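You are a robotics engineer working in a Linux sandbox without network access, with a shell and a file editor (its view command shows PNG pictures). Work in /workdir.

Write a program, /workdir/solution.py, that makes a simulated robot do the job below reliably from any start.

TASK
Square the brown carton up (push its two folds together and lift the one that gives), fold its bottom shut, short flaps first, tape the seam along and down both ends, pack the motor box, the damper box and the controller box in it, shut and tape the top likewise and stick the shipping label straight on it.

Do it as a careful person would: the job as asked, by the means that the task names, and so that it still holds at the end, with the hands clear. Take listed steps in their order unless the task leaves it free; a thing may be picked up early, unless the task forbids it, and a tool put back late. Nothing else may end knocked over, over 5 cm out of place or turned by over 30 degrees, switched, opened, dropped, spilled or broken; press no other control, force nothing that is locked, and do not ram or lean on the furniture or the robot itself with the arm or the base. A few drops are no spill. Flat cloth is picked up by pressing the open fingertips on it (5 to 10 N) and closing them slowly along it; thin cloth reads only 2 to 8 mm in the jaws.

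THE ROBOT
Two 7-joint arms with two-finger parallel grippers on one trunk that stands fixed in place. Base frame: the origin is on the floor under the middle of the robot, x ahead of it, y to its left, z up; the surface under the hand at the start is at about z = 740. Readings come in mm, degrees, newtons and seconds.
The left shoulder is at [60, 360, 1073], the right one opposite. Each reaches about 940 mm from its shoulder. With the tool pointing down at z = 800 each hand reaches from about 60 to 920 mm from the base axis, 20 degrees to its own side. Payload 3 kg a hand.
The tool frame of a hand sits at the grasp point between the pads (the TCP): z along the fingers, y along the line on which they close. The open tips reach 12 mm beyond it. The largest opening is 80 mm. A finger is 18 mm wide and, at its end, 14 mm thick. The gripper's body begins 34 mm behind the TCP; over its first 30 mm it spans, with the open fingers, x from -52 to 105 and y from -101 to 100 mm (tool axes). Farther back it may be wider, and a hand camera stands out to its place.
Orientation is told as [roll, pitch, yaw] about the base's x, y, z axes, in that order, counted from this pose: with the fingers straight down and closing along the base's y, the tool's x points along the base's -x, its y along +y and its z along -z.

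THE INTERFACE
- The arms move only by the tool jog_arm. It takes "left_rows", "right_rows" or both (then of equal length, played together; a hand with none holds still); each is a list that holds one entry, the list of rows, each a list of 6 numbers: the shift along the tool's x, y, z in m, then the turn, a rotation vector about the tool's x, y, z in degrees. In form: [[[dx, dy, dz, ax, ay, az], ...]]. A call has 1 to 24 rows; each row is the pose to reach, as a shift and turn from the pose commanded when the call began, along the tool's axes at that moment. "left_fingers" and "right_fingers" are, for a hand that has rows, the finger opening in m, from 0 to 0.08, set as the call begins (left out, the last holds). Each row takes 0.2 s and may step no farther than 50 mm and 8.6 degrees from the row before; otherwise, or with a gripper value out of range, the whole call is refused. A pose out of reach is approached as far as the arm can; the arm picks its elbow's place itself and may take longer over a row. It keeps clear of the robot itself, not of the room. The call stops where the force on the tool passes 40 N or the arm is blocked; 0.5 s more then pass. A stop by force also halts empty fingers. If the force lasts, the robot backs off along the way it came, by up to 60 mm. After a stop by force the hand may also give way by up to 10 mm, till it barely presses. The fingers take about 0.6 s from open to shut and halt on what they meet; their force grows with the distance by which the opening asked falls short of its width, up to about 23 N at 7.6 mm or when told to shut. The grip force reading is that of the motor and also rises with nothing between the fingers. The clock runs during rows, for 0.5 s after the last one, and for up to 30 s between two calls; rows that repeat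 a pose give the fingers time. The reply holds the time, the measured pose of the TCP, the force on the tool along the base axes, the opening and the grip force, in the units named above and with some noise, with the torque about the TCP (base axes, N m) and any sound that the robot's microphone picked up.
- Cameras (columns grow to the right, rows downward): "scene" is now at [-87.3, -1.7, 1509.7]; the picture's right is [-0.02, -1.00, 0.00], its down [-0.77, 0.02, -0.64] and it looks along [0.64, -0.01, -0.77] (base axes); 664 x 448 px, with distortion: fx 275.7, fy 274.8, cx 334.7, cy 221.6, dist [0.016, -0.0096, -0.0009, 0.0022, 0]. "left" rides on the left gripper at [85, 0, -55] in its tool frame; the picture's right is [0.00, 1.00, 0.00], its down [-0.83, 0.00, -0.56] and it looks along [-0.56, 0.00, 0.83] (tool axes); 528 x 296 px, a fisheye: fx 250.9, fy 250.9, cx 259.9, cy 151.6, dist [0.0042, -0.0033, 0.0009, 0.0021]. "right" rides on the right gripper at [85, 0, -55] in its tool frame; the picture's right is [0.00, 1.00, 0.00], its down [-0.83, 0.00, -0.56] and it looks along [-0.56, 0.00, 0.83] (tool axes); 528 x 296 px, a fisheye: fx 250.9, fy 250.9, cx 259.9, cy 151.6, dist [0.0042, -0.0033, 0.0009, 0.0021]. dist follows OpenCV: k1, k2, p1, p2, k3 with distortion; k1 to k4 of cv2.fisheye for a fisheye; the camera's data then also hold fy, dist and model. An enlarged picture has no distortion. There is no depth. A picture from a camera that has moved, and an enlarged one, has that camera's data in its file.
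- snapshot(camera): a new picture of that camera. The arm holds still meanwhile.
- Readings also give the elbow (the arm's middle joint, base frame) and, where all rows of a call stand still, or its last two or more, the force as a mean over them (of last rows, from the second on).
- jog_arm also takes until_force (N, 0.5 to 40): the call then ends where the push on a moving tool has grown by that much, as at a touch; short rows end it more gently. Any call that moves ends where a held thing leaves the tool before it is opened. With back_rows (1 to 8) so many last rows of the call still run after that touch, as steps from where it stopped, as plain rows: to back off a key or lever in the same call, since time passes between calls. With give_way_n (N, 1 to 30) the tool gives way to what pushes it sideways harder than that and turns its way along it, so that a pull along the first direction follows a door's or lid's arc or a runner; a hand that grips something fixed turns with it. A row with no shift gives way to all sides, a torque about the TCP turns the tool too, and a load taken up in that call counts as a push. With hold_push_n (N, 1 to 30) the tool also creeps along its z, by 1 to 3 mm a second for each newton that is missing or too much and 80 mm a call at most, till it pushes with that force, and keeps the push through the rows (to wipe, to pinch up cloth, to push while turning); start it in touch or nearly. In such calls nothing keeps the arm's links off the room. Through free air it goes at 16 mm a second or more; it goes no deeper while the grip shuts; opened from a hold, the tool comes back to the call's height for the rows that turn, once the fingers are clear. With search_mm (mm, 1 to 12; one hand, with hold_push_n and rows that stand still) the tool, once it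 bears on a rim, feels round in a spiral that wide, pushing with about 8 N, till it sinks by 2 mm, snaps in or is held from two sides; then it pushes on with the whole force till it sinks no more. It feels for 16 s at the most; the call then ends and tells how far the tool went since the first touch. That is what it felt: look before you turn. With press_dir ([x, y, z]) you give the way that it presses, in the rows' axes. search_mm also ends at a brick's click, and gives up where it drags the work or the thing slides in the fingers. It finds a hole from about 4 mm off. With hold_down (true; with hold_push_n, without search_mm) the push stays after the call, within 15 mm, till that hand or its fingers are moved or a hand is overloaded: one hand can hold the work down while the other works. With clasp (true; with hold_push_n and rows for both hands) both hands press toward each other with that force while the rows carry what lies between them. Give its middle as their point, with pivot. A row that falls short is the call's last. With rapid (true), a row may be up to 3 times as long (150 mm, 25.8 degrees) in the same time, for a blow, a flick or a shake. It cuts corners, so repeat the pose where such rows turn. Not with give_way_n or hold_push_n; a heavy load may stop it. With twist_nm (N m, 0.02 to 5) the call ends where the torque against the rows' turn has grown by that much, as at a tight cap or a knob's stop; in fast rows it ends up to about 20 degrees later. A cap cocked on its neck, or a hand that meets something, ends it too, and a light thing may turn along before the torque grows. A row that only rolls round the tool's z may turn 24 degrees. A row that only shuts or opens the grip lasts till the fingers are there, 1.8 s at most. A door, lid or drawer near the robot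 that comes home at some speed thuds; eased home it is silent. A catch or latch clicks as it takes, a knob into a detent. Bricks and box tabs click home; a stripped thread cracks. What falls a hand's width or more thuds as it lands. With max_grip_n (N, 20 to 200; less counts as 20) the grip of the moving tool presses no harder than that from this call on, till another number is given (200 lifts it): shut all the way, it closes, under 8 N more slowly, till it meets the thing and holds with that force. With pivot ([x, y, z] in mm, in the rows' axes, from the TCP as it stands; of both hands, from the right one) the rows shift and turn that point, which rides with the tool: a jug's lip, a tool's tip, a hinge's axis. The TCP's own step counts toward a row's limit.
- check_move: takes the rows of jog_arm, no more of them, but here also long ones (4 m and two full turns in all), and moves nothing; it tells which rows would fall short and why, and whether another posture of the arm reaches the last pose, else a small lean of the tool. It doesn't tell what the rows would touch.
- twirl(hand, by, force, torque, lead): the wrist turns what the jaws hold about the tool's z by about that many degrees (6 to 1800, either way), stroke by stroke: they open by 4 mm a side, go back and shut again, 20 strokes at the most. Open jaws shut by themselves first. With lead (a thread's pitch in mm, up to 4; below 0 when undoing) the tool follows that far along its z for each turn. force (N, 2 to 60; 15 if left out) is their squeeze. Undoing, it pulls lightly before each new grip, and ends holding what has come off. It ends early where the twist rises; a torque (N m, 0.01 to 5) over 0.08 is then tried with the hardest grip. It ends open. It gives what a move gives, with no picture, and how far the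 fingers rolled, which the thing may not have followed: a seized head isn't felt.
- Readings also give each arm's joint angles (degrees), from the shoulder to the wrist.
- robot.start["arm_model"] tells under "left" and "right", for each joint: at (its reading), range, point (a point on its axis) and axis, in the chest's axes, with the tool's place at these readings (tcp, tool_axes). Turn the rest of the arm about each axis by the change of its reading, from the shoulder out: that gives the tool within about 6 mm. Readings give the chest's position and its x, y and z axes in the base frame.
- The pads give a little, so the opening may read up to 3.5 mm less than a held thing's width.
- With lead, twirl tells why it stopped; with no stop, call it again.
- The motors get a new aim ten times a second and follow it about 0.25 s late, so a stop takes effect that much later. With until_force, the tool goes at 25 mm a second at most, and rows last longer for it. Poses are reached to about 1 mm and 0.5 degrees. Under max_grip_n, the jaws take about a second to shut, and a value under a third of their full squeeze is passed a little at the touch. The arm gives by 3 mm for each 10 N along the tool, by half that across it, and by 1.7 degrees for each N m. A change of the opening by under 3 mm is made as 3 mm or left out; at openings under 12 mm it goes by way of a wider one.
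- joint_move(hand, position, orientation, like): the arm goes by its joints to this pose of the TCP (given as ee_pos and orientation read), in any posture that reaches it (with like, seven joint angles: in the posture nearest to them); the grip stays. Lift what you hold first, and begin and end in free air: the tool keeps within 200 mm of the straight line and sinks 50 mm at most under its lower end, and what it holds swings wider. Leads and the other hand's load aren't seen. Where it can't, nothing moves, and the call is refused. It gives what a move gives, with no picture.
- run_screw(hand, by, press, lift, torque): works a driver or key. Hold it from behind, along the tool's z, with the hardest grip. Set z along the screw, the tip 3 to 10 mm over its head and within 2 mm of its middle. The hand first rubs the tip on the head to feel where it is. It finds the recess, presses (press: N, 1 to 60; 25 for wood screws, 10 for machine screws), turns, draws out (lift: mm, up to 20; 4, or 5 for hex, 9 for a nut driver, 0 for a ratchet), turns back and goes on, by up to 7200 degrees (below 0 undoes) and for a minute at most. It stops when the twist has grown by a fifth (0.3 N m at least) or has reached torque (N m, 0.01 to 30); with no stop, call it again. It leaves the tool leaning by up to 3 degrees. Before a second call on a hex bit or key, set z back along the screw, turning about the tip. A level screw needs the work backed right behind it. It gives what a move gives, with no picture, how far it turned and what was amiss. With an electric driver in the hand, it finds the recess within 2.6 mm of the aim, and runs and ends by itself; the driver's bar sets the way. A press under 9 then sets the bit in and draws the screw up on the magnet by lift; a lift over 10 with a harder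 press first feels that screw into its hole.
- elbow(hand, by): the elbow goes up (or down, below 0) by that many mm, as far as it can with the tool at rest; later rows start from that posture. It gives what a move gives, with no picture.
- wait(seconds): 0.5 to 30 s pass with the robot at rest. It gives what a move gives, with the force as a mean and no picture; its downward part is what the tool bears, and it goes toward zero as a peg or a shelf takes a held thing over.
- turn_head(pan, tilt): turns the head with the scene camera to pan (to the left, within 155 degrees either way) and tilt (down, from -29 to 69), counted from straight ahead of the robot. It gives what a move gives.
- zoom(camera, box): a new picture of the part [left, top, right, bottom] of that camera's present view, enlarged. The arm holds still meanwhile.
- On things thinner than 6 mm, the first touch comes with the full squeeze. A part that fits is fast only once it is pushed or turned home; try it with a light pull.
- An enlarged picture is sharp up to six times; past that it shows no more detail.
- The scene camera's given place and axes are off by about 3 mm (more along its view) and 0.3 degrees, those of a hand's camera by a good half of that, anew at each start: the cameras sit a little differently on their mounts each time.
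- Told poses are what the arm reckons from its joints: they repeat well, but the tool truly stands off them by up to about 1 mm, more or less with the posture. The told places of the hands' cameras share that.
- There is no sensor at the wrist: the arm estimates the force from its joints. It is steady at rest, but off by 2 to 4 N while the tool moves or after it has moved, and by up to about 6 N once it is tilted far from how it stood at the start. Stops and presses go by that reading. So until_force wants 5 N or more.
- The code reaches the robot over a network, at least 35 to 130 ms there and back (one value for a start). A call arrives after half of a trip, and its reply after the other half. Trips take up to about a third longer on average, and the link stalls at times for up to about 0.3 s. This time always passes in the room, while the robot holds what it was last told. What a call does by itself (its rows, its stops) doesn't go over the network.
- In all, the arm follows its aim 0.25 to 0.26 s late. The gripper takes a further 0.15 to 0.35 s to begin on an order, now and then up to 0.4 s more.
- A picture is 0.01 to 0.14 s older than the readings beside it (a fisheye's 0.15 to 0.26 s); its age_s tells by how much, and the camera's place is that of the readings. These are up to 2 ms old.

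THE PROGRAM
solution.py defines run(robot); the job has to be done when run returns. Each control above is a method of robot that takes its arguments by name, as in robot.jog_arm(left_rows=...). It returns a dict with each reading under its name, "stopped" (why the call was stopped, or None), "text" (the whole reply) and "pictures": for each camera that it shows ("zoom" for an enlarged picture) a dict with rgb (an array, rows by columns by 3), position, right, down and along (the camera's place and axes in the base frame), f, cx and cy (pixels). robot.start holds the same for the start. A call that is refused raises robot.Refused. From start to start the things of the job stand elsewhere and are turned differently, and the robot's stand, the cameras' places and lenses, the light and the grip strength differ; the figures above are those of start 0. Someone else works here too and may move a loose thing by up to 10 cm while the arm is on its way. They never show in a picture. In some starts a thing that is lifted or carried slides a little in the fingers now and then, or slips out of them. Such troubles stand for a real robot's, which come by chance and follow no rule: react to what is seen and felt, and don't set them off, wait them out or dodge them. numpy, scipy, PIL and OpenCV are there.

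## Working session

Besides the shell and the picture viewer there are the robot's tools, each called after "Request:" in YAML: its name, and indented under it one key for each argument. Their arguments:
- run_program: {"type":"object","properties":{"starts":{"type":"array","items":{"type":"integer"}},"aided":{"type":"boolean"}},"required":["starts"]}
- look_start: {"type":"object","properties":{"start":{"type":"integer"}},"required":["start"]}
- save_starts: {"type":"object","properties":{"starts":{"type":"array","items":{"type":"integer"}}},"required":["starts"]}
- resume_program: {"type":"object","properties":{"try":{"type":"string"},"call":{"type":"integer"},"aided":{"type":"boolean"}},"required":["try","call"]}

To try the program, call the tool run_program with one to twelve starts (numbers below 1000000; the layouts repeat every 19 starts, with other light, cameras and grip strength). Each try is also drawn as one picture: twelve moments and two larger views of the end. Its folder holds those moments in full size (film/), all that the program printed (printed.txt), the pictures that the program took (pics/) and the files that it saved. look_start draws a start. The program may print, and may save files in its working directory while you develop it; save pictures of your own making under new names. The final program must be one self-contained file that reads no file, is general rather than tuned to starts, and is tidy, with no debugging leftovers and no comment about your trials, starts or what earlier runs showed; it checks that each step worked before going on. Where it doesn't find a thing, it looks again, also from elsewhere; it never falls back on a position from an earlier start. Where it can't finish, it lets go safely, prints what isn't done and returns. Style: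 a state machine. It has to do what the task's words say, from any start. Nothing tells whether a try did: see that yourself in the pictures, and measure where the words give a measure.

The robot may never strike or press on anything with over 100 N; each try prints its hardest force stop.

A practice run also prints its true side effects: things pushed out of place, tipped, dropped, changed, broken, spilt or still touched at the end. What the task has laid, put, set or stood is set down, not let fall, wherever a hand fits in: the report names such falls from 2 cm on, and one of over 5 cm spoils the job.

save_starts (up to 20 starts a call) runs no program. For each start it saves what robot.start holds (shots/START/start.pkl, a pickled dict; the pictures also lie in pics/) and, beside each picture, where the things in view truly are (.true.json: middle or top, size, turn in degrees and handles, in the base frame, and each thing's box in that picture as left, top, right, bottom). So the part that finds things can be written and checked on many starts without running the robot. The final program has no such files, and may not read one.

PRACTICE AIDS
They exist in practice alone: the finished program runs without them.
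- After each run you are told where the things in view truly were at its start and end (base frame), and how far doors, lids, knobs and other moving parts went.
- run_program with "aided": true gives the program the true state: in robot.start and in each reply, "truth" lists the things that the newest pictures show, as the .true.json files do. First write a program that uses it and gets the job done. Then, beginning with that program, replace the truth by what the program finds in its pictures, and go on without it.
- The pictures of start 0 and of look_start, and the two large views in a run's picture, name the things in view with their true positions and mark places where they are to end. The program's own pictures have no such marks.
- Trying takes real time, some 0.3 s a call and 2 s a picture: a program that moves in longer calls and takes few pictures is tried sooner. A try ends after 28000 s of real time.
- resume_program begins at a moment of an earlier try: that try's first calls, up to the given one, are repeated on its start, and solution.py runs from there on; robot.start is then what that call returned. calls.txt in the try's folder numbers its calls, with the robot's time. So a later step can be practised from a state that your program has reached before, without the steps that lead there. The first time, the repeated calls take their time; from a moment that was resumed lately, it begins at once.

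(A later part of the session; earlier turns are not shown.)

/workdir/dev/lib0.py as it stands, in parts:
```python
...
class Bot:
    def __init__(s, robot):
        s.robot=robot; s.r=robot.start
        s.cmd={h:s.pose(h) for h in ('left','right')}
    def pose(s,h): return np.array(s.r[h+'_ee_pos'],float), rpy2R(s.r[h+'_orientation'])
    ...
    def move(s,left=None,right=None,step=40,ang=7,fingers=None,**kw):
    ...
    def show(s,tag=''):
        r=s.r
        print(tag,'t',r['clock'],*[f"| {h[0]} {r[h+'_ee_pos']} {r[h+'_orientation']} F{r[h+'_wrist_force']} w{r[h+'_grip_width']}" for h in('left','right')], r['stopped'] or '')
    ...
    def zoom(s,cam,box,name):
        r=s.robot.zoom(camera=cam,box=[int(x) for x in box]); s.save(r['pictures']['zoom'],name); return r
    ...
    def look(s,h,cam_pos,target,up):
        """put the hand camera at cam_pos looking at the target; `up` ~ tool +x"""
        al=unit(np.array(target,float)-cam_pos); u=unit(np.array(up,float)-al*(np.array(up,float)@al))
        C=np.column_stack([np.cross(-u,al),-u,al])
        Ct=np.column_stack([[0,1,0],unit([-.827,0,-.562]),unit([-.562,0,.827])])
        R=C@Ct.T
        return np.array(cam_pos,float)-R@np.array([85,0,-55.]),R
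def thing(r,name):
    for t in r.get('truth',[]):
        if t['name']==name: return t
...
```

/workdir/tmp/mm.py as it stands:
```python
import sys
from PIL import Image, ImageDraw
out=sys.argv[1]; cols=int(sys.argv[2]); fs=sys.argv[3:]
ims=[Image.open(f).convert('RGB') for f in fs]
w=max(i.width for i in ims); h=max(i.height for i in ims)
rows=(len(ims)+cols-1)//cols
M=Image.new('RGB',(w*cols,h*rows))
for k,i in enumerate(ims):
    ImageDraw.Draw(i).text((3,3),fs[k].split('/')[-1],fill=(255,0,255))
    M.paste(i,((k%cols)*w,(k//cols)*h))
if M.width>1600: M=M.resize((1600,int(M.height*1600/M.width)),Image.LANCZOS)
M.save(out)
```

Request:
run_program:
  starts: [7]
  aided: true

```text
start 7: the program ran to its end; ended at 35 s after 27 calls; force stops 0; side effects: ship carton left is still touched; ship gun is still touched; picture: runs/013_start7/film.png
truly, at the start (base frame, mm): brown carton middle [513.0, -38.0, 742.0], turned -84.0 degrees; motor box middle [549.0, 139.0, 765.0], turned 103.0 degrees; brown carton inside top [468.0, -43.0, 818.0], turned -84.0 degrees; damper box middle [426.0, 315.0, 757.0], turned -177.0 degrees; controller box middle [436.0, 162.0, 755.0], turned -165.0 degrees; shipping label middle [638.0, 178.0, 815.0], turned -85.0 degrees; brown carton back top flap middle [618.0, -177.0, 751.0], turned to 0.0 degrees (shut 90.0, open 0.0); brown carton back wall middle [529.0, -187.0, 751.0], turned to 178.0 degrees (shut 90.0, open 0.0); brown carton back bottom flap middle [441.0, -197.0, 751.0], turned to 0.0 degrees (shut 90.0, open 0.0); brown carton front top flap middle [601.0, -28.0, 742.0], turned to 0.0 degrees (shut 90.0, open 0.0); brown carton left top flap middle [593.0, 6.0, 748.0], turned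 to 0.0 degrees (shut 90.0, open 0.0); brown carton left wall middle [509.0, -3.0, 748.0], turned to 2.0 degrees (shut 90.0, open 0.0); red tape gun middle [598.0, -372.0, 769.0], turned 4.0 degrees; landing cloth middle [495.0, 439.0, 760.0], its own corners [[521.0, 539.0, 741.0], [556.0, 459.0, 756.0], [526.0, 388.0, 782.0], [378.0, 475.0, 741.0]], 23% lying open; brown carton front bottom flap middle [424.0, -48.0, 742.0], turned to 0.0 degrees (shut 90.0, open 0.0); brown carton left bottom flap middle [424.0, -13.0, 748.0], turned to 0.0 degrees (shut 90.0, open 0.0)
truly, at the end (base frame, mm): brown carton middle [513.0, -38.0, 742.0], turned -84.0 degrees; motor box middle [549.0, 139.0, 765.0], turned 103.0 degrees; brown carton inside top [468.0, -43.0, 818.0], turned -84.0 degrees; damper box middle [426.0, 315.0, 757.0], turned -177.0 degrees; controller box middle [436.0, 162.0, 755.0], turned -165.0 degrees; shipping label middle [638.0, 178.0, 815.0], turned -85.0 degrees; brown carton left wall middle [509.0, -3.0, 748.0], turned to 2.0 degrees (shut 90.0, open 0.0); red tape gun middle [519.0, -230.0, 935.0], turned 55.0 degrees; brown carton front top flap middle [601.0, -28.0, 742.0], turned to 0.1 degrees (shut 90.0, open 0.0); brown carton front bottom flap middle [424.0, -48.0, 742.0], turned to 0.0 degrees (shut 90.0, open 0.0); brown carton left top flap middle [593.0, 6.0, 748.0], turned to 0.0 degrees (shut 90.0, open 0.0); brown carton left bottom flap middle [424.0, -13.0, 748.0], turned to 0.0 degrees (shut 90.0, open 0.0); brown carton back wall middle [529.0, -187.0, 751.0], turned to 178.0 degrees (shut 90.0, open 0.0); brown carton back top flap middle [618.0, -177.0, 751.0], turned to 0.4 degrees (shut 90.0, open 0.0); brown carton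 back bottom flap middle [441.0, -197.0, 751.0], turned to 0.0 degrees (shut 90.0, open 0.0); label feeder middle [663.0, 181.0, 777.0], turned -85.0 degrees
truly, parts that move: brown carton back top flap turns from 90 (shut) to 0 (open) degrees: 0 at the start, 0 to 0.4 on the way, 0.4 at the end; brown carton back wall turns from 90 (shut) to 0 (open) degrees: 178 at the start, 178 to 178 on the way, 178 at the end; brown carton back bottom flap turns from 90 (shut) to 0 (open) degrees: 0 at the start, 0 to 0 on the way, 0 at the end; brown carton front top flap turns from 90 (shut) to 0 (open) degrees: 0 at the start, 0 to 0.1 on the way, 0.1 at the end; brown carton left top flap turns from 90 (shut) to 0 (open) degrees: 0 at the start, 0 to 0 on the way, 0 at the end; brown carton left wall turns from 90 (shut) to 0 (open) degrees: 2 at the start, 2 to 2 on the way, 2 at the end; brown carton front bottom flap turns from 90 (shut) to 0 (open) degrees: 0 at the start, 0 to 0 on the way, 0 at the end; brown carton left bottom flap turns from 90 (shut) to 0 (open) degrees: 0 at the start, 0 to 0 on the way, 0 at the end
, 1145.0], 'handles': [[622.0, -230.0, 1085.0]]}
STOP stopped in row 4 (left hand): the force on the tool changed by as much as was asked; the commanded pose now lies on the row's line, as far along as the tool got
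 t 21.1 | l [520.1, -60.6, 764.7] [0.0, -0.3, -90.2] F[1.2, 0.7, 1.7] w60.0 | r [622.3, -230.5, 1033.4] [116.7, 89.8, 26.7] F[1.2, 1.0, -3.4] w22.0 stopped in row 4 (left hand): the force on the tool changed by as much as was asked; the commanded pose now lies on the row's line, as far along as the tool got
 t 21.9 | l [520.0, -60.6, 764.4] [0.2, -0.5, -90.2] F[1.4, 0.4, 8.0] w60.0 | r [622.1, -230.4, 1033.5] [115.5, 89.8, 25.5] F[1.1, 1.0, -3.4] w22.0 
 t 23.2 | l [520.0, -60.6, 764.4] [0.2, -0.5, -90.2] F[1.2, 0.3, 8.4] w60.0 | r [622.5, -230.7, 959.3] [116.0, 89.7, 26.0] F[2.0, 1.4, -3.4] w22.0 
STOP stopped in row 6 (right hand): the force on the tool changed by as much as was asked; the commanded pose now lies on the row's line, as far along as the tool got
 t 24.9 | l [520.0, -60.5, 764.8] [0.2, -0.5, -90.2] F[0.6, 0.7, 0.9] w60.0 | r [622.8, -230.4, 949.0] [119.5, 90.0, 29.5] F[0.8, 2.2, -2.6] w22.0 stopped in row 6 (right hand): the force on the tool changed by as much as was asked; the commanded pose now lies on the row's line, as far along as the tool got
roller z 765.5
 t 25.7 | l [520.2, -61.0, 765.6] [0.1, -0.6, -90.2] F[0.0, 0.1, 2.0] w60.0 | r [621.6, -229.9, 948.0] [139.8, 90.0, 49.9] F[1.5, 1.2, -0.2] w22.0 
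[-0.04, -0.12, 0.65]
580 t 26.9 | l [520.2, -61.1, 766.0] [0.1, -0.6, -90.2] F[0.3, 0.3, 3.2] w60.0 | r [612.0, -229.9, 947.4] [155.9, 89.7, 65.9] F[2.4, 1.5, 1.3] w22.0 
[0.26, -0.02, 0.26]
570 t 28.0 | l [520.1, -60.9, 766.3] [0.1, -0.6, -90.2] F[0.0, 0.9, 3.8] w60.0 | r [601.6, -229.8, 947.4] [160.1, 89.9, 70.2] F[2.5, 0.5, 3.1] w22.0 
[0.28, 0.0, 0.6]
550 t 29.3 | l [520.1, -61.0, 766.5] [0.1, -0.6, -90.2] F[-0.3, 0.6, 3.5] w60.0 | r [581.8, -229.8, 947.1] [158.3, 89.8, 68.3] F[2.6, 1.1, 2.8] w22.0 
[0.29, 0.05, 0.52]
520 t 31.1 | l [520.1, -61.0, 766.5] [0.1, -0.6, -90.2] F[0.3, 0.4, 3.1] w60.0 | r [551.7, -229.7, 947.3] [145.8, 89.8, 55.7] F[2.2, 0.7, 3.0] w22.0 
[0.37, 0.02, 0.54]
490 t 32.8 | l [520.2, -61.0, 766.8] [0.1, -0.5, -90.2] F[0.0, 0.3, 3.2] w60.0 | r [522.6, -229.6, 947.1] [167.6, 89.7, 77.6] F[3.0, 1.9, 4.2] w22.0 
[0.44, 0.06, 0.49]
lift t 35.1 | l [520.2, -60.7, 764.5] [0.2, -0.5, -90.2] F[0.5, -0.1, -1.5] w60.0 | r [501.6, -230.0, 977.7] [118.1, 89.9, 28.1] F[2.3, 2.3, -4.4] w22.0 
[0.32, -0.13, 0.59]
```

```bash
cd /workdir; R=$(ls -d runs/* | tail -1); cat $R/printed.txt | cut -c1-250; python3 tmp/mm.py tmp/a.png 3 $R/grip0.png $R/grip1.png $R/up.png $R/t0.png $R/t1.png $R/t2.png
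```

```text
{'name': 'red tape gun', 'centre': [598.0, -372.0, 769.0], 'size': [307.0, 125.0, 58.0], 'yaw': 4.0, 'tilt': 0, 'foot_top_z': [740.0, 798.0], 'handles': [[506.0, -395.0, 769.0]]}
 t 1.7 | l [521.2, 312.9, 1031.2] [-0.1, 0.0, 0.1] F[0.7, 0.4, -1.9] w80.0 | r [556.5, -393.5, 919.2] [0.2, -0.1, 4.1] F[-0.3, 0.2, 1.2] w49.9 
 t 3.5 | l [521.1, 312.8, 1031.3] [0.0, 0.0, 0.1] F[1.4, -0.3, -1.4] w80.0 | r [557.3, -393.3, 769.6] [0.1, -0.1, 4.1] F[-0.6, 0.5, -0.1] w49.9 
 t 6.2 | l [521.2, 312.7, 1031.2] [0.0, 0.0, 0.1] F[1.4, -0.1, -1.2] w80.0 | r [557.1, -393.2, 769.2] [0.1, 0.1, 4.0] F[0.1, 0.6, -0.2] w22.0 
[-0.08, 0.21, -0.04] 45.3
 t 8.9 | l [521.3, 312.7, 1031.2] [0.0, 0.0, 0.1] F[1.4, -0.1, -1.0] w80.0 | r [556.9, -393.2, 828.9] [-0.1, -0.1, 4.1] F[0.6, 1.0, -4.3] w22.0 
[-0.25, 0.25, -0.1]
{'name': 'red tape gun', 'centre': [598.0, -373.0, 829.0], 'size': [307.0, 125.0, 58.0], 'yaw': 4.0, 'tilt': 0, 'foot_top_z': [799.0, 859.0], 'handles': [[506.0, -397.0, 829.0]]}
 t 18.1 | l [519.2, -60.6, 900.1] [-0.1, -0.2, -90.4] F[0.7, 0.9, -2.8] w60.0 | r [621.9, -230.0, 1034.2] [17.0, 89.5, -73.1] F[1.0, 1.9, -2.8] w22.0 
clock: 18.1
left_ee_pos: [519.2, -60.6, 900.1]
left_orientation: [-0.1, -0.2, -90.4]
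left_wrist_force: [0.7, 0.9, -2.8]
left_moment: [-0.04, 0.21, 0.0]
left_grip_width: 60.0
left_grasp_force: 0.0
left_joint angles: [22.0, 26.7, 21.8, 110.6, -13.4, 45.1, -39.2]
left_elbow: [243.9, 253.1, 1320.9]
right_ee_pos: [621.9, -230.0, 1034.2]
right_orientation: [17.0, 89.5, -73.1]
right_wrist_force: [1.0, 1.9, -2.8]
right_moment: [-0.12, -0.11, 0.49]
right_grip_width: 22.0
right_grasp_force: 45.0
right_joint angles: [-5.5, 21.8, -3.4, 116.8, 84.0, 96.2, 40.8]
right_elbow: [251.9, -383.9, 1336.1]
left joints allow a turn about the tool's z of: [190.0, -170.0]
right joints allow a turn about the tool's z of: [70.0, -250.0]
chest position: [-0.2, 0.1, 1072.8]
chest axes: [[1.0, -0.0001, 0.0001], [0.0001, 1.0, -0.0001], [-0.0001, 0.0001, 1.0]]
head pan, tilt: [8.3, 48.9]
{'name': 'red tape gun', 'centre': [639.0, -230.0, 991.0], 'size': [307.0, 125.0, 58.0], 'yaw': -88.0, 'tilt': 90, 'foot_top_z': [838.0, 1145.0], 'handles': [[622.0, -230.0, 1085.0]]}
STOP stopped in row 4 (left hand): the force on the tool changed by as much as was asked; the commanded pose now lies on the row's line, as far along as the tool got
 t 21.1 | l [520.1, -60.6, 764.7] [0.0, -0.3, -90.2] F[1.2, 0.7, 1.7] w60.0 | r [622.3, -230.5, 1033.4] [116.7, 89.8, 26.7] F[1.2, 1.0, -3.4] w22.0 stopped in row 4 (left hand): the force on the tool changed by as much as was asked; the commanded pos
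 t 21.9 | l [520.0, -60.6, 764.4] [0.2, -0.5, -90.2] F[1.4, 0.4, 8.0] w60.0 | r [622.1, -230.4, 1033.5] [115.5, 89.8, 25.5] F[1.1, 1.0, -3.4] w22.0 
 t 23.2 | l [520.0, -60.6, 764.4] [0.2, -0.5, -90.2] F[1.2, 0.3, 8.4] w60.0 | r [622.5, -230.7, 959.3] [116.0, 89.7, 26.0] F[2.0, 1.4, -3.4] w22.0 
STOP stopped in row 6 (right hand): the force on the tool changed by as much as was asked; the commanded pose now lies on the row's line, as far along as the tool got
 t 24.9 | l [520.0, -60.5, 764.8] [0.2, -0.5, -90.2] F[0.6, 0.7, 0.9] w60.0 | r [622.8, -230.4, 949.0] [119.5, 90.0, 29.5] F[0.8, 2.2, -2.6] w22.0 stopped in row 6 (right hand): the force on the tool changed by as much as was asked; the commanded pos
roller z 765.5
 t 25.7 | l [520.2, -61.0, 765.6] [0.1, -0.6, -90.2] F[0.0, 0.1, 2.0] w60.0 | r [621.6, -229.9, 948.0] [139.8, 90.0, 49.9] F[1.5, 1.2, -0.2] w22.0 
[-0.04, -0.12, 0.65]
580 t 26.9 | l [520.2, -61.1, 766.0] [0.1, -0.6, -90.2] F[0.3, 0.3, 3.2] w60.0 | r [612.0, -229.9, 947.4] [155.9, 89.7, 65.9] F[2.4, 1.5, 1.3] w22.0 
[0.26, -0.02, 0.26]
570 t 28.0 | l [520.1, -60.9, 766.3] [0.1, -0.6, -90.2] F[0.0, 0.9, 3.8] w60.0 | r [601.6, -229.8, 947.4] [160.1, 89.9, 70.2] F[2.5, 0.5, 3.1] w22.0 
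[0.28, 0.0, 0.6]
550 t 29.3 | l [520.1, -61.0, 766.5] [0.1, -0.6, -90.2] F[-0.3, 0.6, 3.5] w60.0 | r [581.8, -229.8, 947.1] [158.3, 89.8, 68.3] F[2.6, 1.1, 2.8] w22.0 
[0.29, 0.05, 0.52]
520 t 31.1 | l [520.1, -61.0, 766.5] [0.1, -0.6, -90.2] F[0.3, 0.4, 3.1] w60.0 | r [551.7, -229.7, 947.3] [145.8, 89.8, 55.7] F[2.2, 0.7, 3.0] w22.0 
[0.37, 0.02, 0.54]
490 t 32.8 | l [520.2, -61.0, 766.8] [0.1, -0.5, -90.2] F[0.0, 0.3, 3.2] w60.0 | r [522.6, -229.6, 947.1] [167.6, 89.7, 77.6] F[3.0, 1.9, 4.2] w22.0 
[0.44, 0.06, 0.49]
lift t 35.1 | l [520.2, -60.7, 764.5] [0.2, -0.5, -90.2] F[0.5, -0.1, -1.5] w60.0 | r [501.6, -230.0, 977.7] [118.1, 89.9, 28.1] F[2.3, 2.3, -4.4] w22.0 
[0.32, -0.13, 0.59]
```

View /workdir/tmp/a.png

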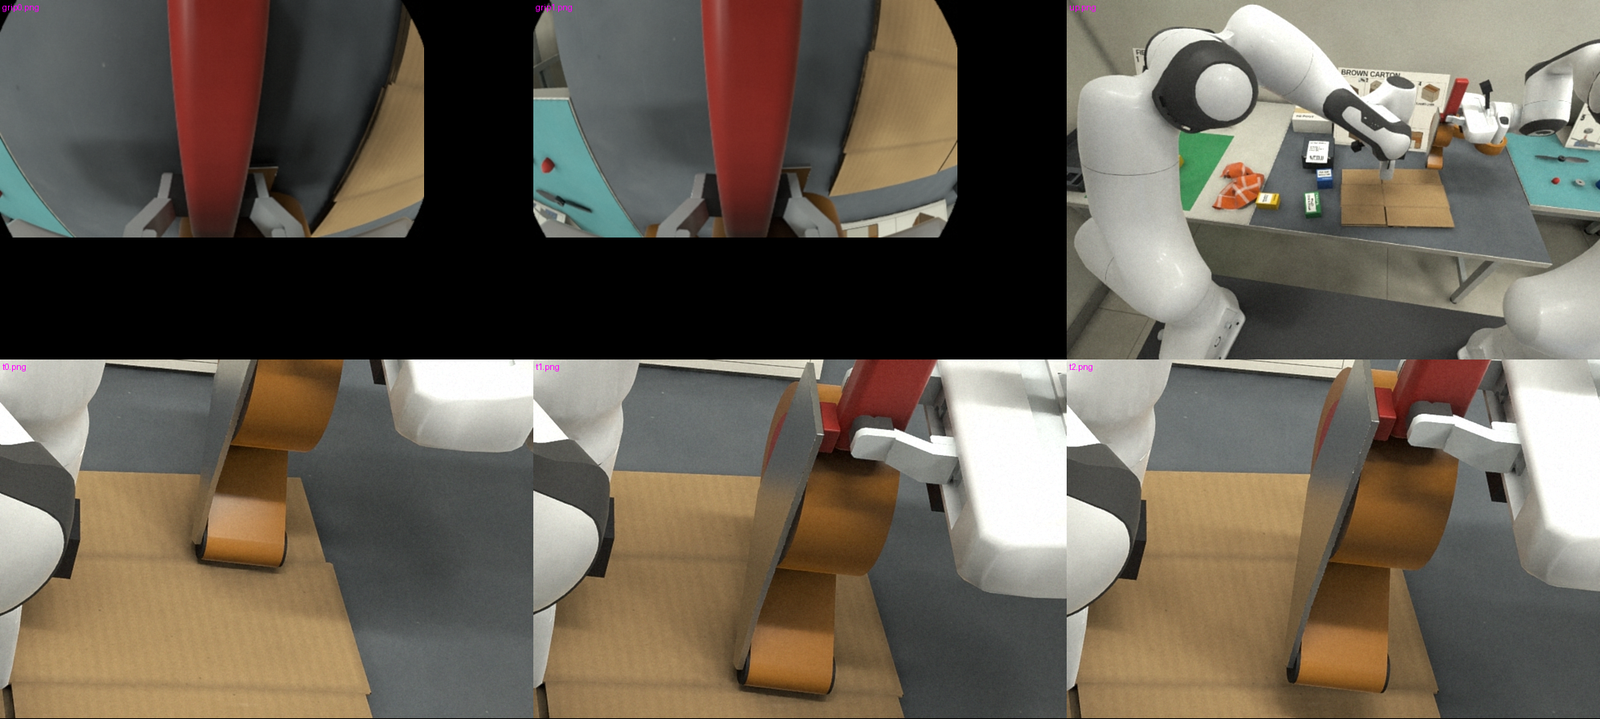

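```bash
cd /workdir; cat runs/013_start7/calls.txt | tail -4; cat >> dev/lib0.py <<'EOF'
ROLL=np.array([-(141.5+42),-50+18,0])
def gp(pr,psi):
    x=Z*np.cos(np.radians(psi))-X*np.sin(np.radians(psi))
    Q=np.column_stack([x,np.cross(Y,x),Y]); return np.array(pr,float)-Q@ROLL,Q
def hand_zoom(b,h,P,half,name):
    p,R=b.pose(h); d=R.T@(np.array(P,float)-p)-[85,0,-55]
    x,y,z=d[1],d@[-.827,0,-.562],d@[-.562,0,.827]; r=np.hypot(x,y)+1e-9; t=np.arctan2(r,z)
    cx=260+251*t*x/r; cy=151+251*t*y/r; k=251*half/np.linalg.norm(d)
    return b.zoom(h,(max(0,cx-k),max(0,cy-k),min(527,cx+k),min(295,cy+k)),name)
EOF
cat > dev/t.py <<'EOF'
def run(robot):
    b=Bot(robot)
    print(robot.start.keys(), robot.start['pictures'].keys())
    b.r=robot.wait(seconds=0.5); b.cmd={h:b.pose(h) for h in ('left','right')}
    b.move(left=([520,-60,880],None))
    b.move(left=b.look('left',np.array([520,-20,900.]),[540,-230,770],Y)); b.show()
    hand_zoom(b,'left',[530,-230,790],110,'v0')
EOF
sed -i "s/s.robot=robot; s.r=robot.start$/s.robot=robot; s.r=robot.start if 'left_ee_pos' in robot.start else robot.wait(seconds=0.5)/" dev/lib0.py
cat dev/lib0.py dev/t.py > solution.py
```

```text
24 32.8 s jog_arm
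25 32.9 s zoom
26 35.1 s jog_arm
27 35.2 s zoom
```

Request:
resume_program:
  try: "013_start7"
  call: 26
  aided: true

```text
start 7: the program ran to its end; ended at 39 s after 4 calls; force stops 0; side effects: ship gun is still touched; picture: runs/014_start7/film.png
truly, at the start (base frame, mm): brown carton middle [513.0, -38.0, 742.0], turned -84.0 degrees; motor box middle [549.0, 139.0, 765.0], turned 103.0 degrees; brown carton inside top [468.0, -43.0, 818.0], turned -84.0 degrees; damper box middle [426.0, 315.0, 757.0], turned -177.0 degrees; controller box middle [436.0, 162.0, 755.0], turned -165.0 degrees; shipping label middle [638.0, 178.0, 815.0], turned -85.0 degrees; brown carton back top flap middle [618.0, -177.0, 751.0], turned to 0.0 degrees (shut 90.0, open 0.0); brown carton back wall middle [529.0, -187.0, 751.0], turned to 178.0 degrees (shut 90.0, open 0.0); brown carton back bottom flap middle [441.0, -197.0, 751.0], turned to 0.0 degrees (shut 90.0, open 0.0); brown carton front top flap middle [601.0, -28.0, 742.0], turned to 0.0 degrees (shut 90.0, open 0.0); brown carton left top flap middle [593.0, 6.0, 748.0], turned to 0.0 degrees (shut 90.0, open 0.0); brown carton left wall middle [509.0, -3.0, 748.0], turned to 2.0 degrees (shut 90.0, open 0.0); red tape gun middle [598.0, -372.0, 769.0], turned 4.0 degrees; landing cloth middle [495.0, 439.0, 760.0], its own corners [[521.0, 539.0, 741.0], [556.0, 459.0, 756.0], [526.0, 388.0, 782.0], [378.0, 475.0, 741.0]], 23% lying open; brown carton front bottom flap middle [424.0, -48.0, 742.0], turned to 0.0 degrees (shut 90.0, open 0.0); brown carton left bottom flap middle [424.0, -13.0, 748.0], turned to 0.0 degrees (shut 90.0, open 0.0)
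truly, at the end (base frame, mm): brown carton middle [513.0, -38.0, 742.0], turned -84.0 degrees; motor box middle [549.0, 139.0, 765.0], turned 103.0 degrees; brown carton inside top [468.0, -43.0, 818.0], turned -84.0 degrees; damper box middle [426.0, 315.0, 757.0], turned -177.0 degrees; controller box middle [436.0, 162.0, 755.0], turned -165.0 degrees; shipping label middle [638.0, 178.0, 815.0], turned -85.0 degrees; red tape gun middle [519.0, -230.0, 935.0], turned 56.0 degrees; brown carton back wall middle [529.0, -187.0, 751.0], turned to 178.0 degrees (shut 90.0, open 0.0); brown carton back top flap middle [618.0, -177.0, 751.0], turned to 0.4 degrees (shut 90.0, open 0.0); brown carton back bottom flap middle [441.0, -197.0, 751.0], turned to 0.0 degrees (shut 90.0, open 0.0); brown carton left wall middle [509.0, -3.0, 748.0], turned to 2.0 degrees (shut 90.0, open 0.0); brown carton front top flap middle [601.0, -28.0, 742.0], turned to 0.1 degrees (shut 90.0, open 0.0); brown carton front bottom flap middle [424.0, -48.0, 742.0], turned to 0.0 degrees (shut 90.0, open 0.0); brown carton left top flap middle [593.0, 6.0, 748.0], turned to 0.0 degrees (shut 90.0, open 0.0); brown carton left bottom flap middle [424.0, -13.0, 748.0], turned to 0.0 degrees (shut 90.0, open 0.0); carton leaflet middle [865.0, -70.0, 873.0], turned -90.0 degrees
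truly, parts that move: brown carton back top flap turns from 90 (shut) to 0 (open) degrees: 0 at the start, 0 to 0.4 on the way, 0.4 at the end; brown carton back wall turns from 90 (shut) to 0 (open) degrees: 178 at the start, 178 to 178 on the way, 178 at the end; brown carton back bottom flap turns from 90 (shut) to 0 (open) degrees: 0 at the start, 0 to 0 on the way, 0 at the end; brown carton front top flap turns from 90 (shut) to 0 (open) degrees: 0 at the start, 0 to 0.1 on the way, 0.1 at the end; brown carton left top flap turns from 90 (shut) to 0 (open) degrees: 0 at the start, 0 to 0 on the way, 0 at the end; brown carton left wall turns from 90 (shut) to 0 (open) degrees: 2 at the start, 2 to 2 on the way, 2 at the end; brown carton front bottom flap turns from 90 (shut) to 0 (open) degrees: 0 at the start, 0 to 0 on the way, 0 at the end; brown carton left bottom flap turns from 90 (shut) to 0 (open) degrees: 0 at the start, 0 to 0 on the way, 0 at the end
dict_keys(['stopped', 'text', 'clock', 'left_ee_pos', 'left_orientation', 'left_wrist_force', 'left_moment', 'left_grip_width', 'left_grasp_force', 'left_joint angles', 'left_elbow', 'right_ee_pos', 'right_orientation', 'right_wrist_force', 'right_moment', 'right_grip_width', 'right_grasp_force', 'right_joint angles', 'right_elbow', "right joints allow a turn about the tool's z of", 'chest position', 'chest axes', 'head pan, tilt', 'truth', 'pictures', 'arm_model']) dict_keys([])
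 t 38.7 | l [522.5, -120.3, 883.8] [9.6, -23.3, -93.5] F[-0.1, -1.0, 0.1] w60.0 | r [501.5, -230.0, 978.3] [119.4, 89.9, 29.4] F[2.4, 2.4, -3.4] w22.0
```

```bash
cd /workdir; R=$(ls -d runs/* | tail -1); cat $R/printed.txt | cut -c1-250; cp $R/v0.png tmp/a.png
```

```text
dict_keys(['stopped', 'text', 'clock', 'left_ee_pos', 'left_orientation', 'left_wrist_force', 'left_moment', 'left_grip_width', 'left_grasp_force', 'left_joint angles', 'left_elbow', 'right_ee_pos', 'right_orientation', 'right_wrist_force', 'right_mo
 t 38.7 | l [522.5, -120.3, 883.8] [9.6, -23.3, -93.5] F[-0.1, -1.0, 0.1] w60.0 | r [501.5, -230.0, 978.3] [119.4, 89.9, 29.4] F[2.4, 2.4, -3.4] w22.0 
```

View /workdir/tmp/a.png

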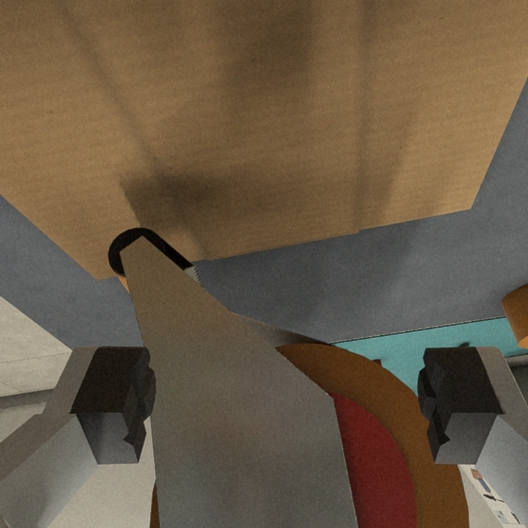

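```bash
cd /workdir; cat > dev/t.py <<'EOF'
def run(robot):
    b=Bot(robot)
    b.move(left=([520,0,900],None))
    b.move(left=b.look('left',np.array([520,20,880.]),[540,-230,770],Y)); b.show()
    k=0
    for psi,dz in ((0,7),(35,6),(-25,5),(-37,5)):
        b.move(right=gp([540,-230,800],psi),step=20)
        b.move(right=gp([540,-230,772],psi),step=20)
        b.move(right=gp([540,-230,750],psi),step=3,until_force=6); b.show()
        z=b.cmd['right'][0][2]-gp([0,0,0],psi)[0][2]; print('roller z',z)
        b.move(right=gp([540,-230,z-dz],psi),step=3); b.r=robot.wait(seconds=1); b.show(psi); print(b.r['right_moment'])
        b.move(right=gp([510,-230,z-dz],psi),step=4); b.show(psi); print(b.r['right_moment'])
        b.move(right=gp([490,-230,z+15],psi),step=5); b.show(psi); print(b.r['right_moment'])
        r=hand_zoom(b,'left',[520,-230,775],70,f'v{k}'); k+=1
        print(thing(r,'brown carton'))
EOF
cat dev/lib0.py dev/t.py > solution.py
```

```text
(no output)
```

Request:
resume_program:
  try: "013_start7"
  call: 26
  aided: true

```text
start 7: the program ran to its end; ended at 83 s after 34 calls; force stops 0; side effects: ship gun is still touched; picture: runs/015_start7/film.png
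truly, at the start (base frame, mm): brown carton middle [513.0, -38.0, 742.0], turned -84.0 degrees; motor box middle [549.0, 139.0, 765.0], turned 103.0 degrees; brown carton inside top [468.0, -43.0, 818.0], turned -84.0 degrees; damper box middle [426.0, 315.0, 757.0], turned -177.0 degrees; controller box middle [436.0, 162.0, 755.0], turned -165.0 degrees; shipping label middle [638.0, 178.0, 815.0], turned -85.0 degrees; brown carton back top flap middle [618.0, -177.0, 751.0], turned to 0.0 degrees (shut 90.0, open 0.0); brown carton back wall middle [529.0, -187.0, 751.0], turned to 178.0 degrees (shut 90.0, open 0.0); brown carton back bottom flap middle [441.0, -197.0, 751.0], turned to 0.0 degrees (shut 90.0, open 0.0); brown carton front top flap middle [601.0, -28.0, 742.0], turned to 0.0 degrees (shut 90.0, open 0.0); brown carton left top flap middle [593.0, 6.0, 748.0], turned to 0.0 degrees (shut 90.0, open 0.0); brown carton left wall middle [509.0, -3.0, 748.0], turned to 2.0 degrees (shut 90.0, open 0.0); red tape gun middle [598.0, -372.0, 769.0], turned 4.0 degrees; landing cloth middle [495.0, 439.0, 760.0], its own corners [[521.0, 539.0, 741.0], [556.0, 459.0, 756.0], [526.0, 388.0, 782.0], [378.0, 475.0, 741.0]], 23% lying open; brown carton front bottom flap middle [424.0, -48.0, 742.0], turned to 0.0 degrees (shut 90.0, open 0.0); brown carton left bottom flap middle [424.0, -13.0, 748.0], turned to 0.0 degrees (shut 90.0, open 0.0)
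truly, at the end (base frame, mm): motor box middle [549.0, 139.0, 765.0], turned 103.0 degrees; brown carton inside top [468.0, -43.0, 818.0], turned -84.0 degrees; damper box middle [426.0, 315.0, 757.0], turned -177.0 degrees; controller box middle [436.0, 162.0, 755.0], turned -165.0 degrees; shipping label middle [638.0, 178.0, 815.0], turned -85.0 degrees; red tape gun middle [613.0, -230.0, 859.0], turned 180.0 degrees; brown carton left wall middle [509.0, -3.0, 748.0], turned to 2.0 degrees (shut 90.0, open 0.0); brown carton back top flap middle [618.0, -177.0, 751.0], turned to 0.4 degrees (shut 90.0, open 0.0); brown carton back wall middle [529.0, -187.0, 751.0], turned to 178.0 degrees (shut 90.0, open 0.0); brown carton front top flap middle [601.0, -28.0, 742.0], turned to 0.1 degrees (shut 90.0, open 0.0); brown carton front bottom flap middle [424.0, -48.0, 742.0], turned to 0.0 degrees (shut 90.0, open 0.0); brown carton left top flap middle [593.0, 6.0, 748.0], turned to 0.0 degrees (shut 90.0, open 0.0); brown carton left bottom flap middle [424.0, -13.0, 748.0], turned to 0.0 degrees (shut 90.0, open 0.0); brown carton back bottom flap middle [441.0, -197.0, 751.0], turned to 0.0 degrees (shut 90.0, open 0.0); carton leaflet middle [865.0, -70.0, 873.0], turned -90.0 degrees; label feeder middle [663.0, 181.0, 777.0], turned -85.0 degrees
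truly, parts that move: brown carton back top flap turns from 90 (shut) to 0 (open) degrees: 0 at the start, 0 to 0.4 on the way, 0.4 at the end; brown carton back wall turns from 90 (shut) to 0 (open) degrees: 178 at the start, 178 to 178 on the way, 178 at the end; brown carton back bottom flap turns from 90 (shut) to 0 (open) degrees: 0 at the start, 0 to 0 on the way, 0 at the end; brown carton front top flap turns from 90 (shut) to 0 (open) degrees: 0 at the start, 0 to 0.1 on the way, 0.1 at the end; brown carton left top flap turns from 90 (shut) to 0 (open) degrees: 0 at the start, 0 to 0 on the way, 0 at the end; brown carton left wall turns from 90 (shut) to 0 (open) degrees: 2 at the start, 2 to 2 on the way, 2 at the end; brown carton front bottom flap turns from 90 (shut) to 0 (open) degrees: 0 at the start, 0 to 0 on the way, 0 at the end; brown carton left bottom flap turns from 90 (shut) to 0 (open) degrees: 0 at the start, 0 to 0 on the way, 0 at the end
29.6] [90.4, 53.5, 0.3] F[0.4, 0.3, 11.5] w22.0 
[0.11, -0.99, 0.57]
35 t 57.9 | l [520.6, -80.7, 877.6] [12.0, -31.2, -96.3] F[-0.8, 0.0, -1.2] w60.0 | r [432.2, -230.9, 929.1] [90.4, 53.1, 0.1] F[2.1, 0.7, 8.1] w22.0 
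[0.31, -1.16, 0.31]
35 t 59.7 | l [520.6, -80.7, 877.5] [12.0, -31.2, -96.3] F[-0.8, -0.9, -1.2] w60.0 | r [411.1, -230.5, 946.6] [89.8, 55.5, -0.1] F[1.1, 1.6, -4.8] w22.0 
[0.2, 0.01, 0.36]
None
STOP stopped in row 6 (right hand): the force on the tool changed by as much as was asked; the commanded pose now lies on the row's line, as far along as the tool got
 t 65.5 | l [520.7, -80.7, 877.5] [12.0, -31.2, -96.3] F[-0.4, -0.3, -1.9] w60.0 | r [646.7, -230.7, 913.1] [-90.0, 63.8, 180.0] F[1.8, 1.0, -2.6] w22.0 stopped in row 6 (right hand): the force on the tool changed by as much as was asked; the commanded pose now lies on the row's line, as far along as the tool got
roller z 760.3163054544772
-25 t 68.0 | l [520.6, -80.7, 877.6] [12.0, -31.2, -96.3] F[-0.4, -0.3, -1.8] w60.0 | r [647.3, -230.1, 911.6] [-90.1, 64.0, -179.9] F[1.8, 0.4, 7.3] w22.0 
[0.19, 0.81, 0.53]
-25 t 70.2 | l [520.5, -80.7, 877.6] [12.0, -31.2, -96.3] F[-0.4, -0.3, -1.8] w60.0 | r [617.2, -229.6, 911.5] [-90.3, 64.0, 179.9] F[1.8, 1.3, 7.7] w22.0 
[0.35, 0.88, 0.48]
-25 t 71.9 | l [520.7, -80.8, 877.5] [11.9, -31.2, -96.3] F[-0.3, -0.3, -1.5] w60.0 | r [596.2, -229.8, 927.5] [-89.5, 65.8, -179.4] F[2.2, 1.6, -3.3] w22.0 
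[0.08, -0.17, 0.44]
None
STOP stopped in row 6 (right hand): the force on the tool changed by as much as was asked; the commanded pose now lies on the row's line, as far along as the tool got
 t 76.4 | l [520.6, -80.7, 877.6] [12.0, -31.2, -96.3] F[-0.7, 0.3, -1.2] w60.0 | r [676.3, -230.4, 889.2] [-89.9, 53.0, -180.0] F[2.0, 0.4, -0.4] w22.0 stopped in row 6 (right hand): the force on the tool changed by as much as was asked; the commanded pose now lies on the row's line, as far along as the tool got
roller z 761.9084646471873
-37 t 78.9 | l [520.6, -80.7, 877.6] [12.0, -31.2, -96.3] F[-0.6, 0.3, -1.2] w60.0 | r [675.9, -229.2, 886.6] [-90.0, 52.0, -179.8] F[1.8, 0.1, 5.3] w22.0 
[-0.03, 0.63, 0.63]
-37 t 81.0 | l [520.6, -80.7, 877.6] [12.0, -31.2, -96.3] F[-0.6, 0.4, -1.2] w60.0 | r [645.8, -229.7, 886.0] [-90.0, 51.9, -179.9] F[2.8, 1.3, 4.3] w22.0 
[0.41, 0.73, 0.47]
-37 t 82.8 | l [520.7, -80.8, 877.5] [12.0, -31.2, -96.3] F[-0.5, 0.4, -1.2] w60.0 | r [625.0, -229.8, 903.2] [-89.6, 53.9, -179.6] F[0.8, 1.7, -4.8] w22.0 
[0.32, -0.3, 0.4]
None
```

```bash
cd /workdir; R=$(ls -d runs/* | tail -1); cat $R/printed.txt | sed 's/| l [^|]*|//' | cut -c1-150; python3 tmp/mm.py tmp/a.png 2 $R/v?.png
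```

```text
 t 38.1  r [501.5, -230.1, 978.3] [117.3, 89.9, 27.3] F[1.8, 2.3, -4.2] w22.0 
STOP stopped in row 6 (right hand): the force on the tool changed by as much as was asked; the commanded pose now lies on the row's line, as far along
 t 42.1  r [572.6, -229.7, 946.8] [129.1, 90.0, 39.1] F[1.4, 0.7, -3.4] w22.0 stopped in row 6 (right hand): the force on the tool changed by as much 
roller z 763.3
0 t 44.8  r [573.0, -230.5, 946.3] [-178.3, 89.7, 91.8] F[2.7, -0.6, 14.6] w22.0 
[0.16, 0.28, 0.56]
0 t 47.0  r [543.2, -230.0, 946.4] [159.0, 89.3, 69.0] F[4.1, 0.1, 14.8] w22.0 
[0.45, 0.08, 0.49]
0 t 48.7  r [521.2, -230.5, 961.5] [110.5, 89.8, 20.5] F[1.8, 0.3, -3.7] w22.0 
[0.21, -0.36, 0.24]
None
STOP stopped in row 6 (right hand): the force on the tool changed by as much as was asked; the commanded pose now lies on the row's line, as far along
 t 53.1  r [460.6, -229.6, 931.7] [90.4, 54.5, 0.4] F[2.2, 0.6, -2.4] w22.0 stopped in row 6 (right hand): the force on the tool changed by as much as
roller z 763.0311539097365
35 t 55.8  r [461.4, -230.1, 929.6] [90.4, 53.5, 0.3] F[0.4, 0.3, 11.5] w22.0 
[0.11, -0.99, 0.57]
35 t 57.9  r [432.2, -230.9, 929.1] [90.4, 53.1, 0.1] F[2.1, 0.7, 8.1] w22.0 
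[0.31, -1.16, 0.31]
35 t 59.7  r [411.1, -230.5, 946.6] [89.8, 55.5, -0.1] F[1.1, 1.6, -4.8] w22.0 
[0.2, 0.01, 0.36]
None
STOP stopped in row 6 (right hand): the force on the tool changed by as much as was asked; the commanded pose now lies on the row's line, as far along
 t 65.5  r [646.7, -230.7, 913.1] [-90.0, 63.8, 180.0] F[1.8, 1.0, -2.6] w22.0 stopped in row 6 (right hand): the force on the tool changed by as much
roller z 760.3163054544772
-25 t 68.0  r [647.3, -230.1, 911.6] [-90.1, 64.0, -179.9] F[1.8, 0.4, 7.3] w22.0 
[0.19, 0.81, 0.53]
-25 t 70.2  r [617.2, -229.6, 911.5] [-90.3, 64.0, 179.9] F[1.8, 1.3, 7.7] w22.0 
[0.35, 0.88, 0.48]
-25 t 71.9  r [596.2, -229.8, 927.5] [-89.5, 65.8, -179.4] F[2.2, 1.6, -3.3] w22.0 
[0.08, -0.17, 0.44]
None
STOP stopped in row 6 (right hand): the force on the tool changed by as much as was asked; the commanded pose now lies on the row's line, as far along
 t 76.4  r [676.3, -230.4, 889.2] [-89.9, 53.0, -180.0] F[2.0, 0.4, -0.4] w22.0 stopped in row 6 (right hand): the force on the tool changed by as muc
roller z 761.9084646471873
-37 t 78.9  r [675.9, -229.2, 886.6] [-90.0, 52.0, -179.8] F[1.8, 0.1, 5.3] w22.0 
[-0.03, 0.63, 0.63]
-37 t 81.0  r [645.8, -229.7, 886.0] [-90.0, 51.9, -179.9] F[2.8, 1.3, 4.3] w22.0 
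[0.41, 0.73, 0.47]
-37 t 82.8  r [625.0, -229.8, 903.2] [-89.6, 53.9, -179.6] F[0.8, 1.7, -4.8] w22.0 
[0.32, -0.3, 0.4]
None
```

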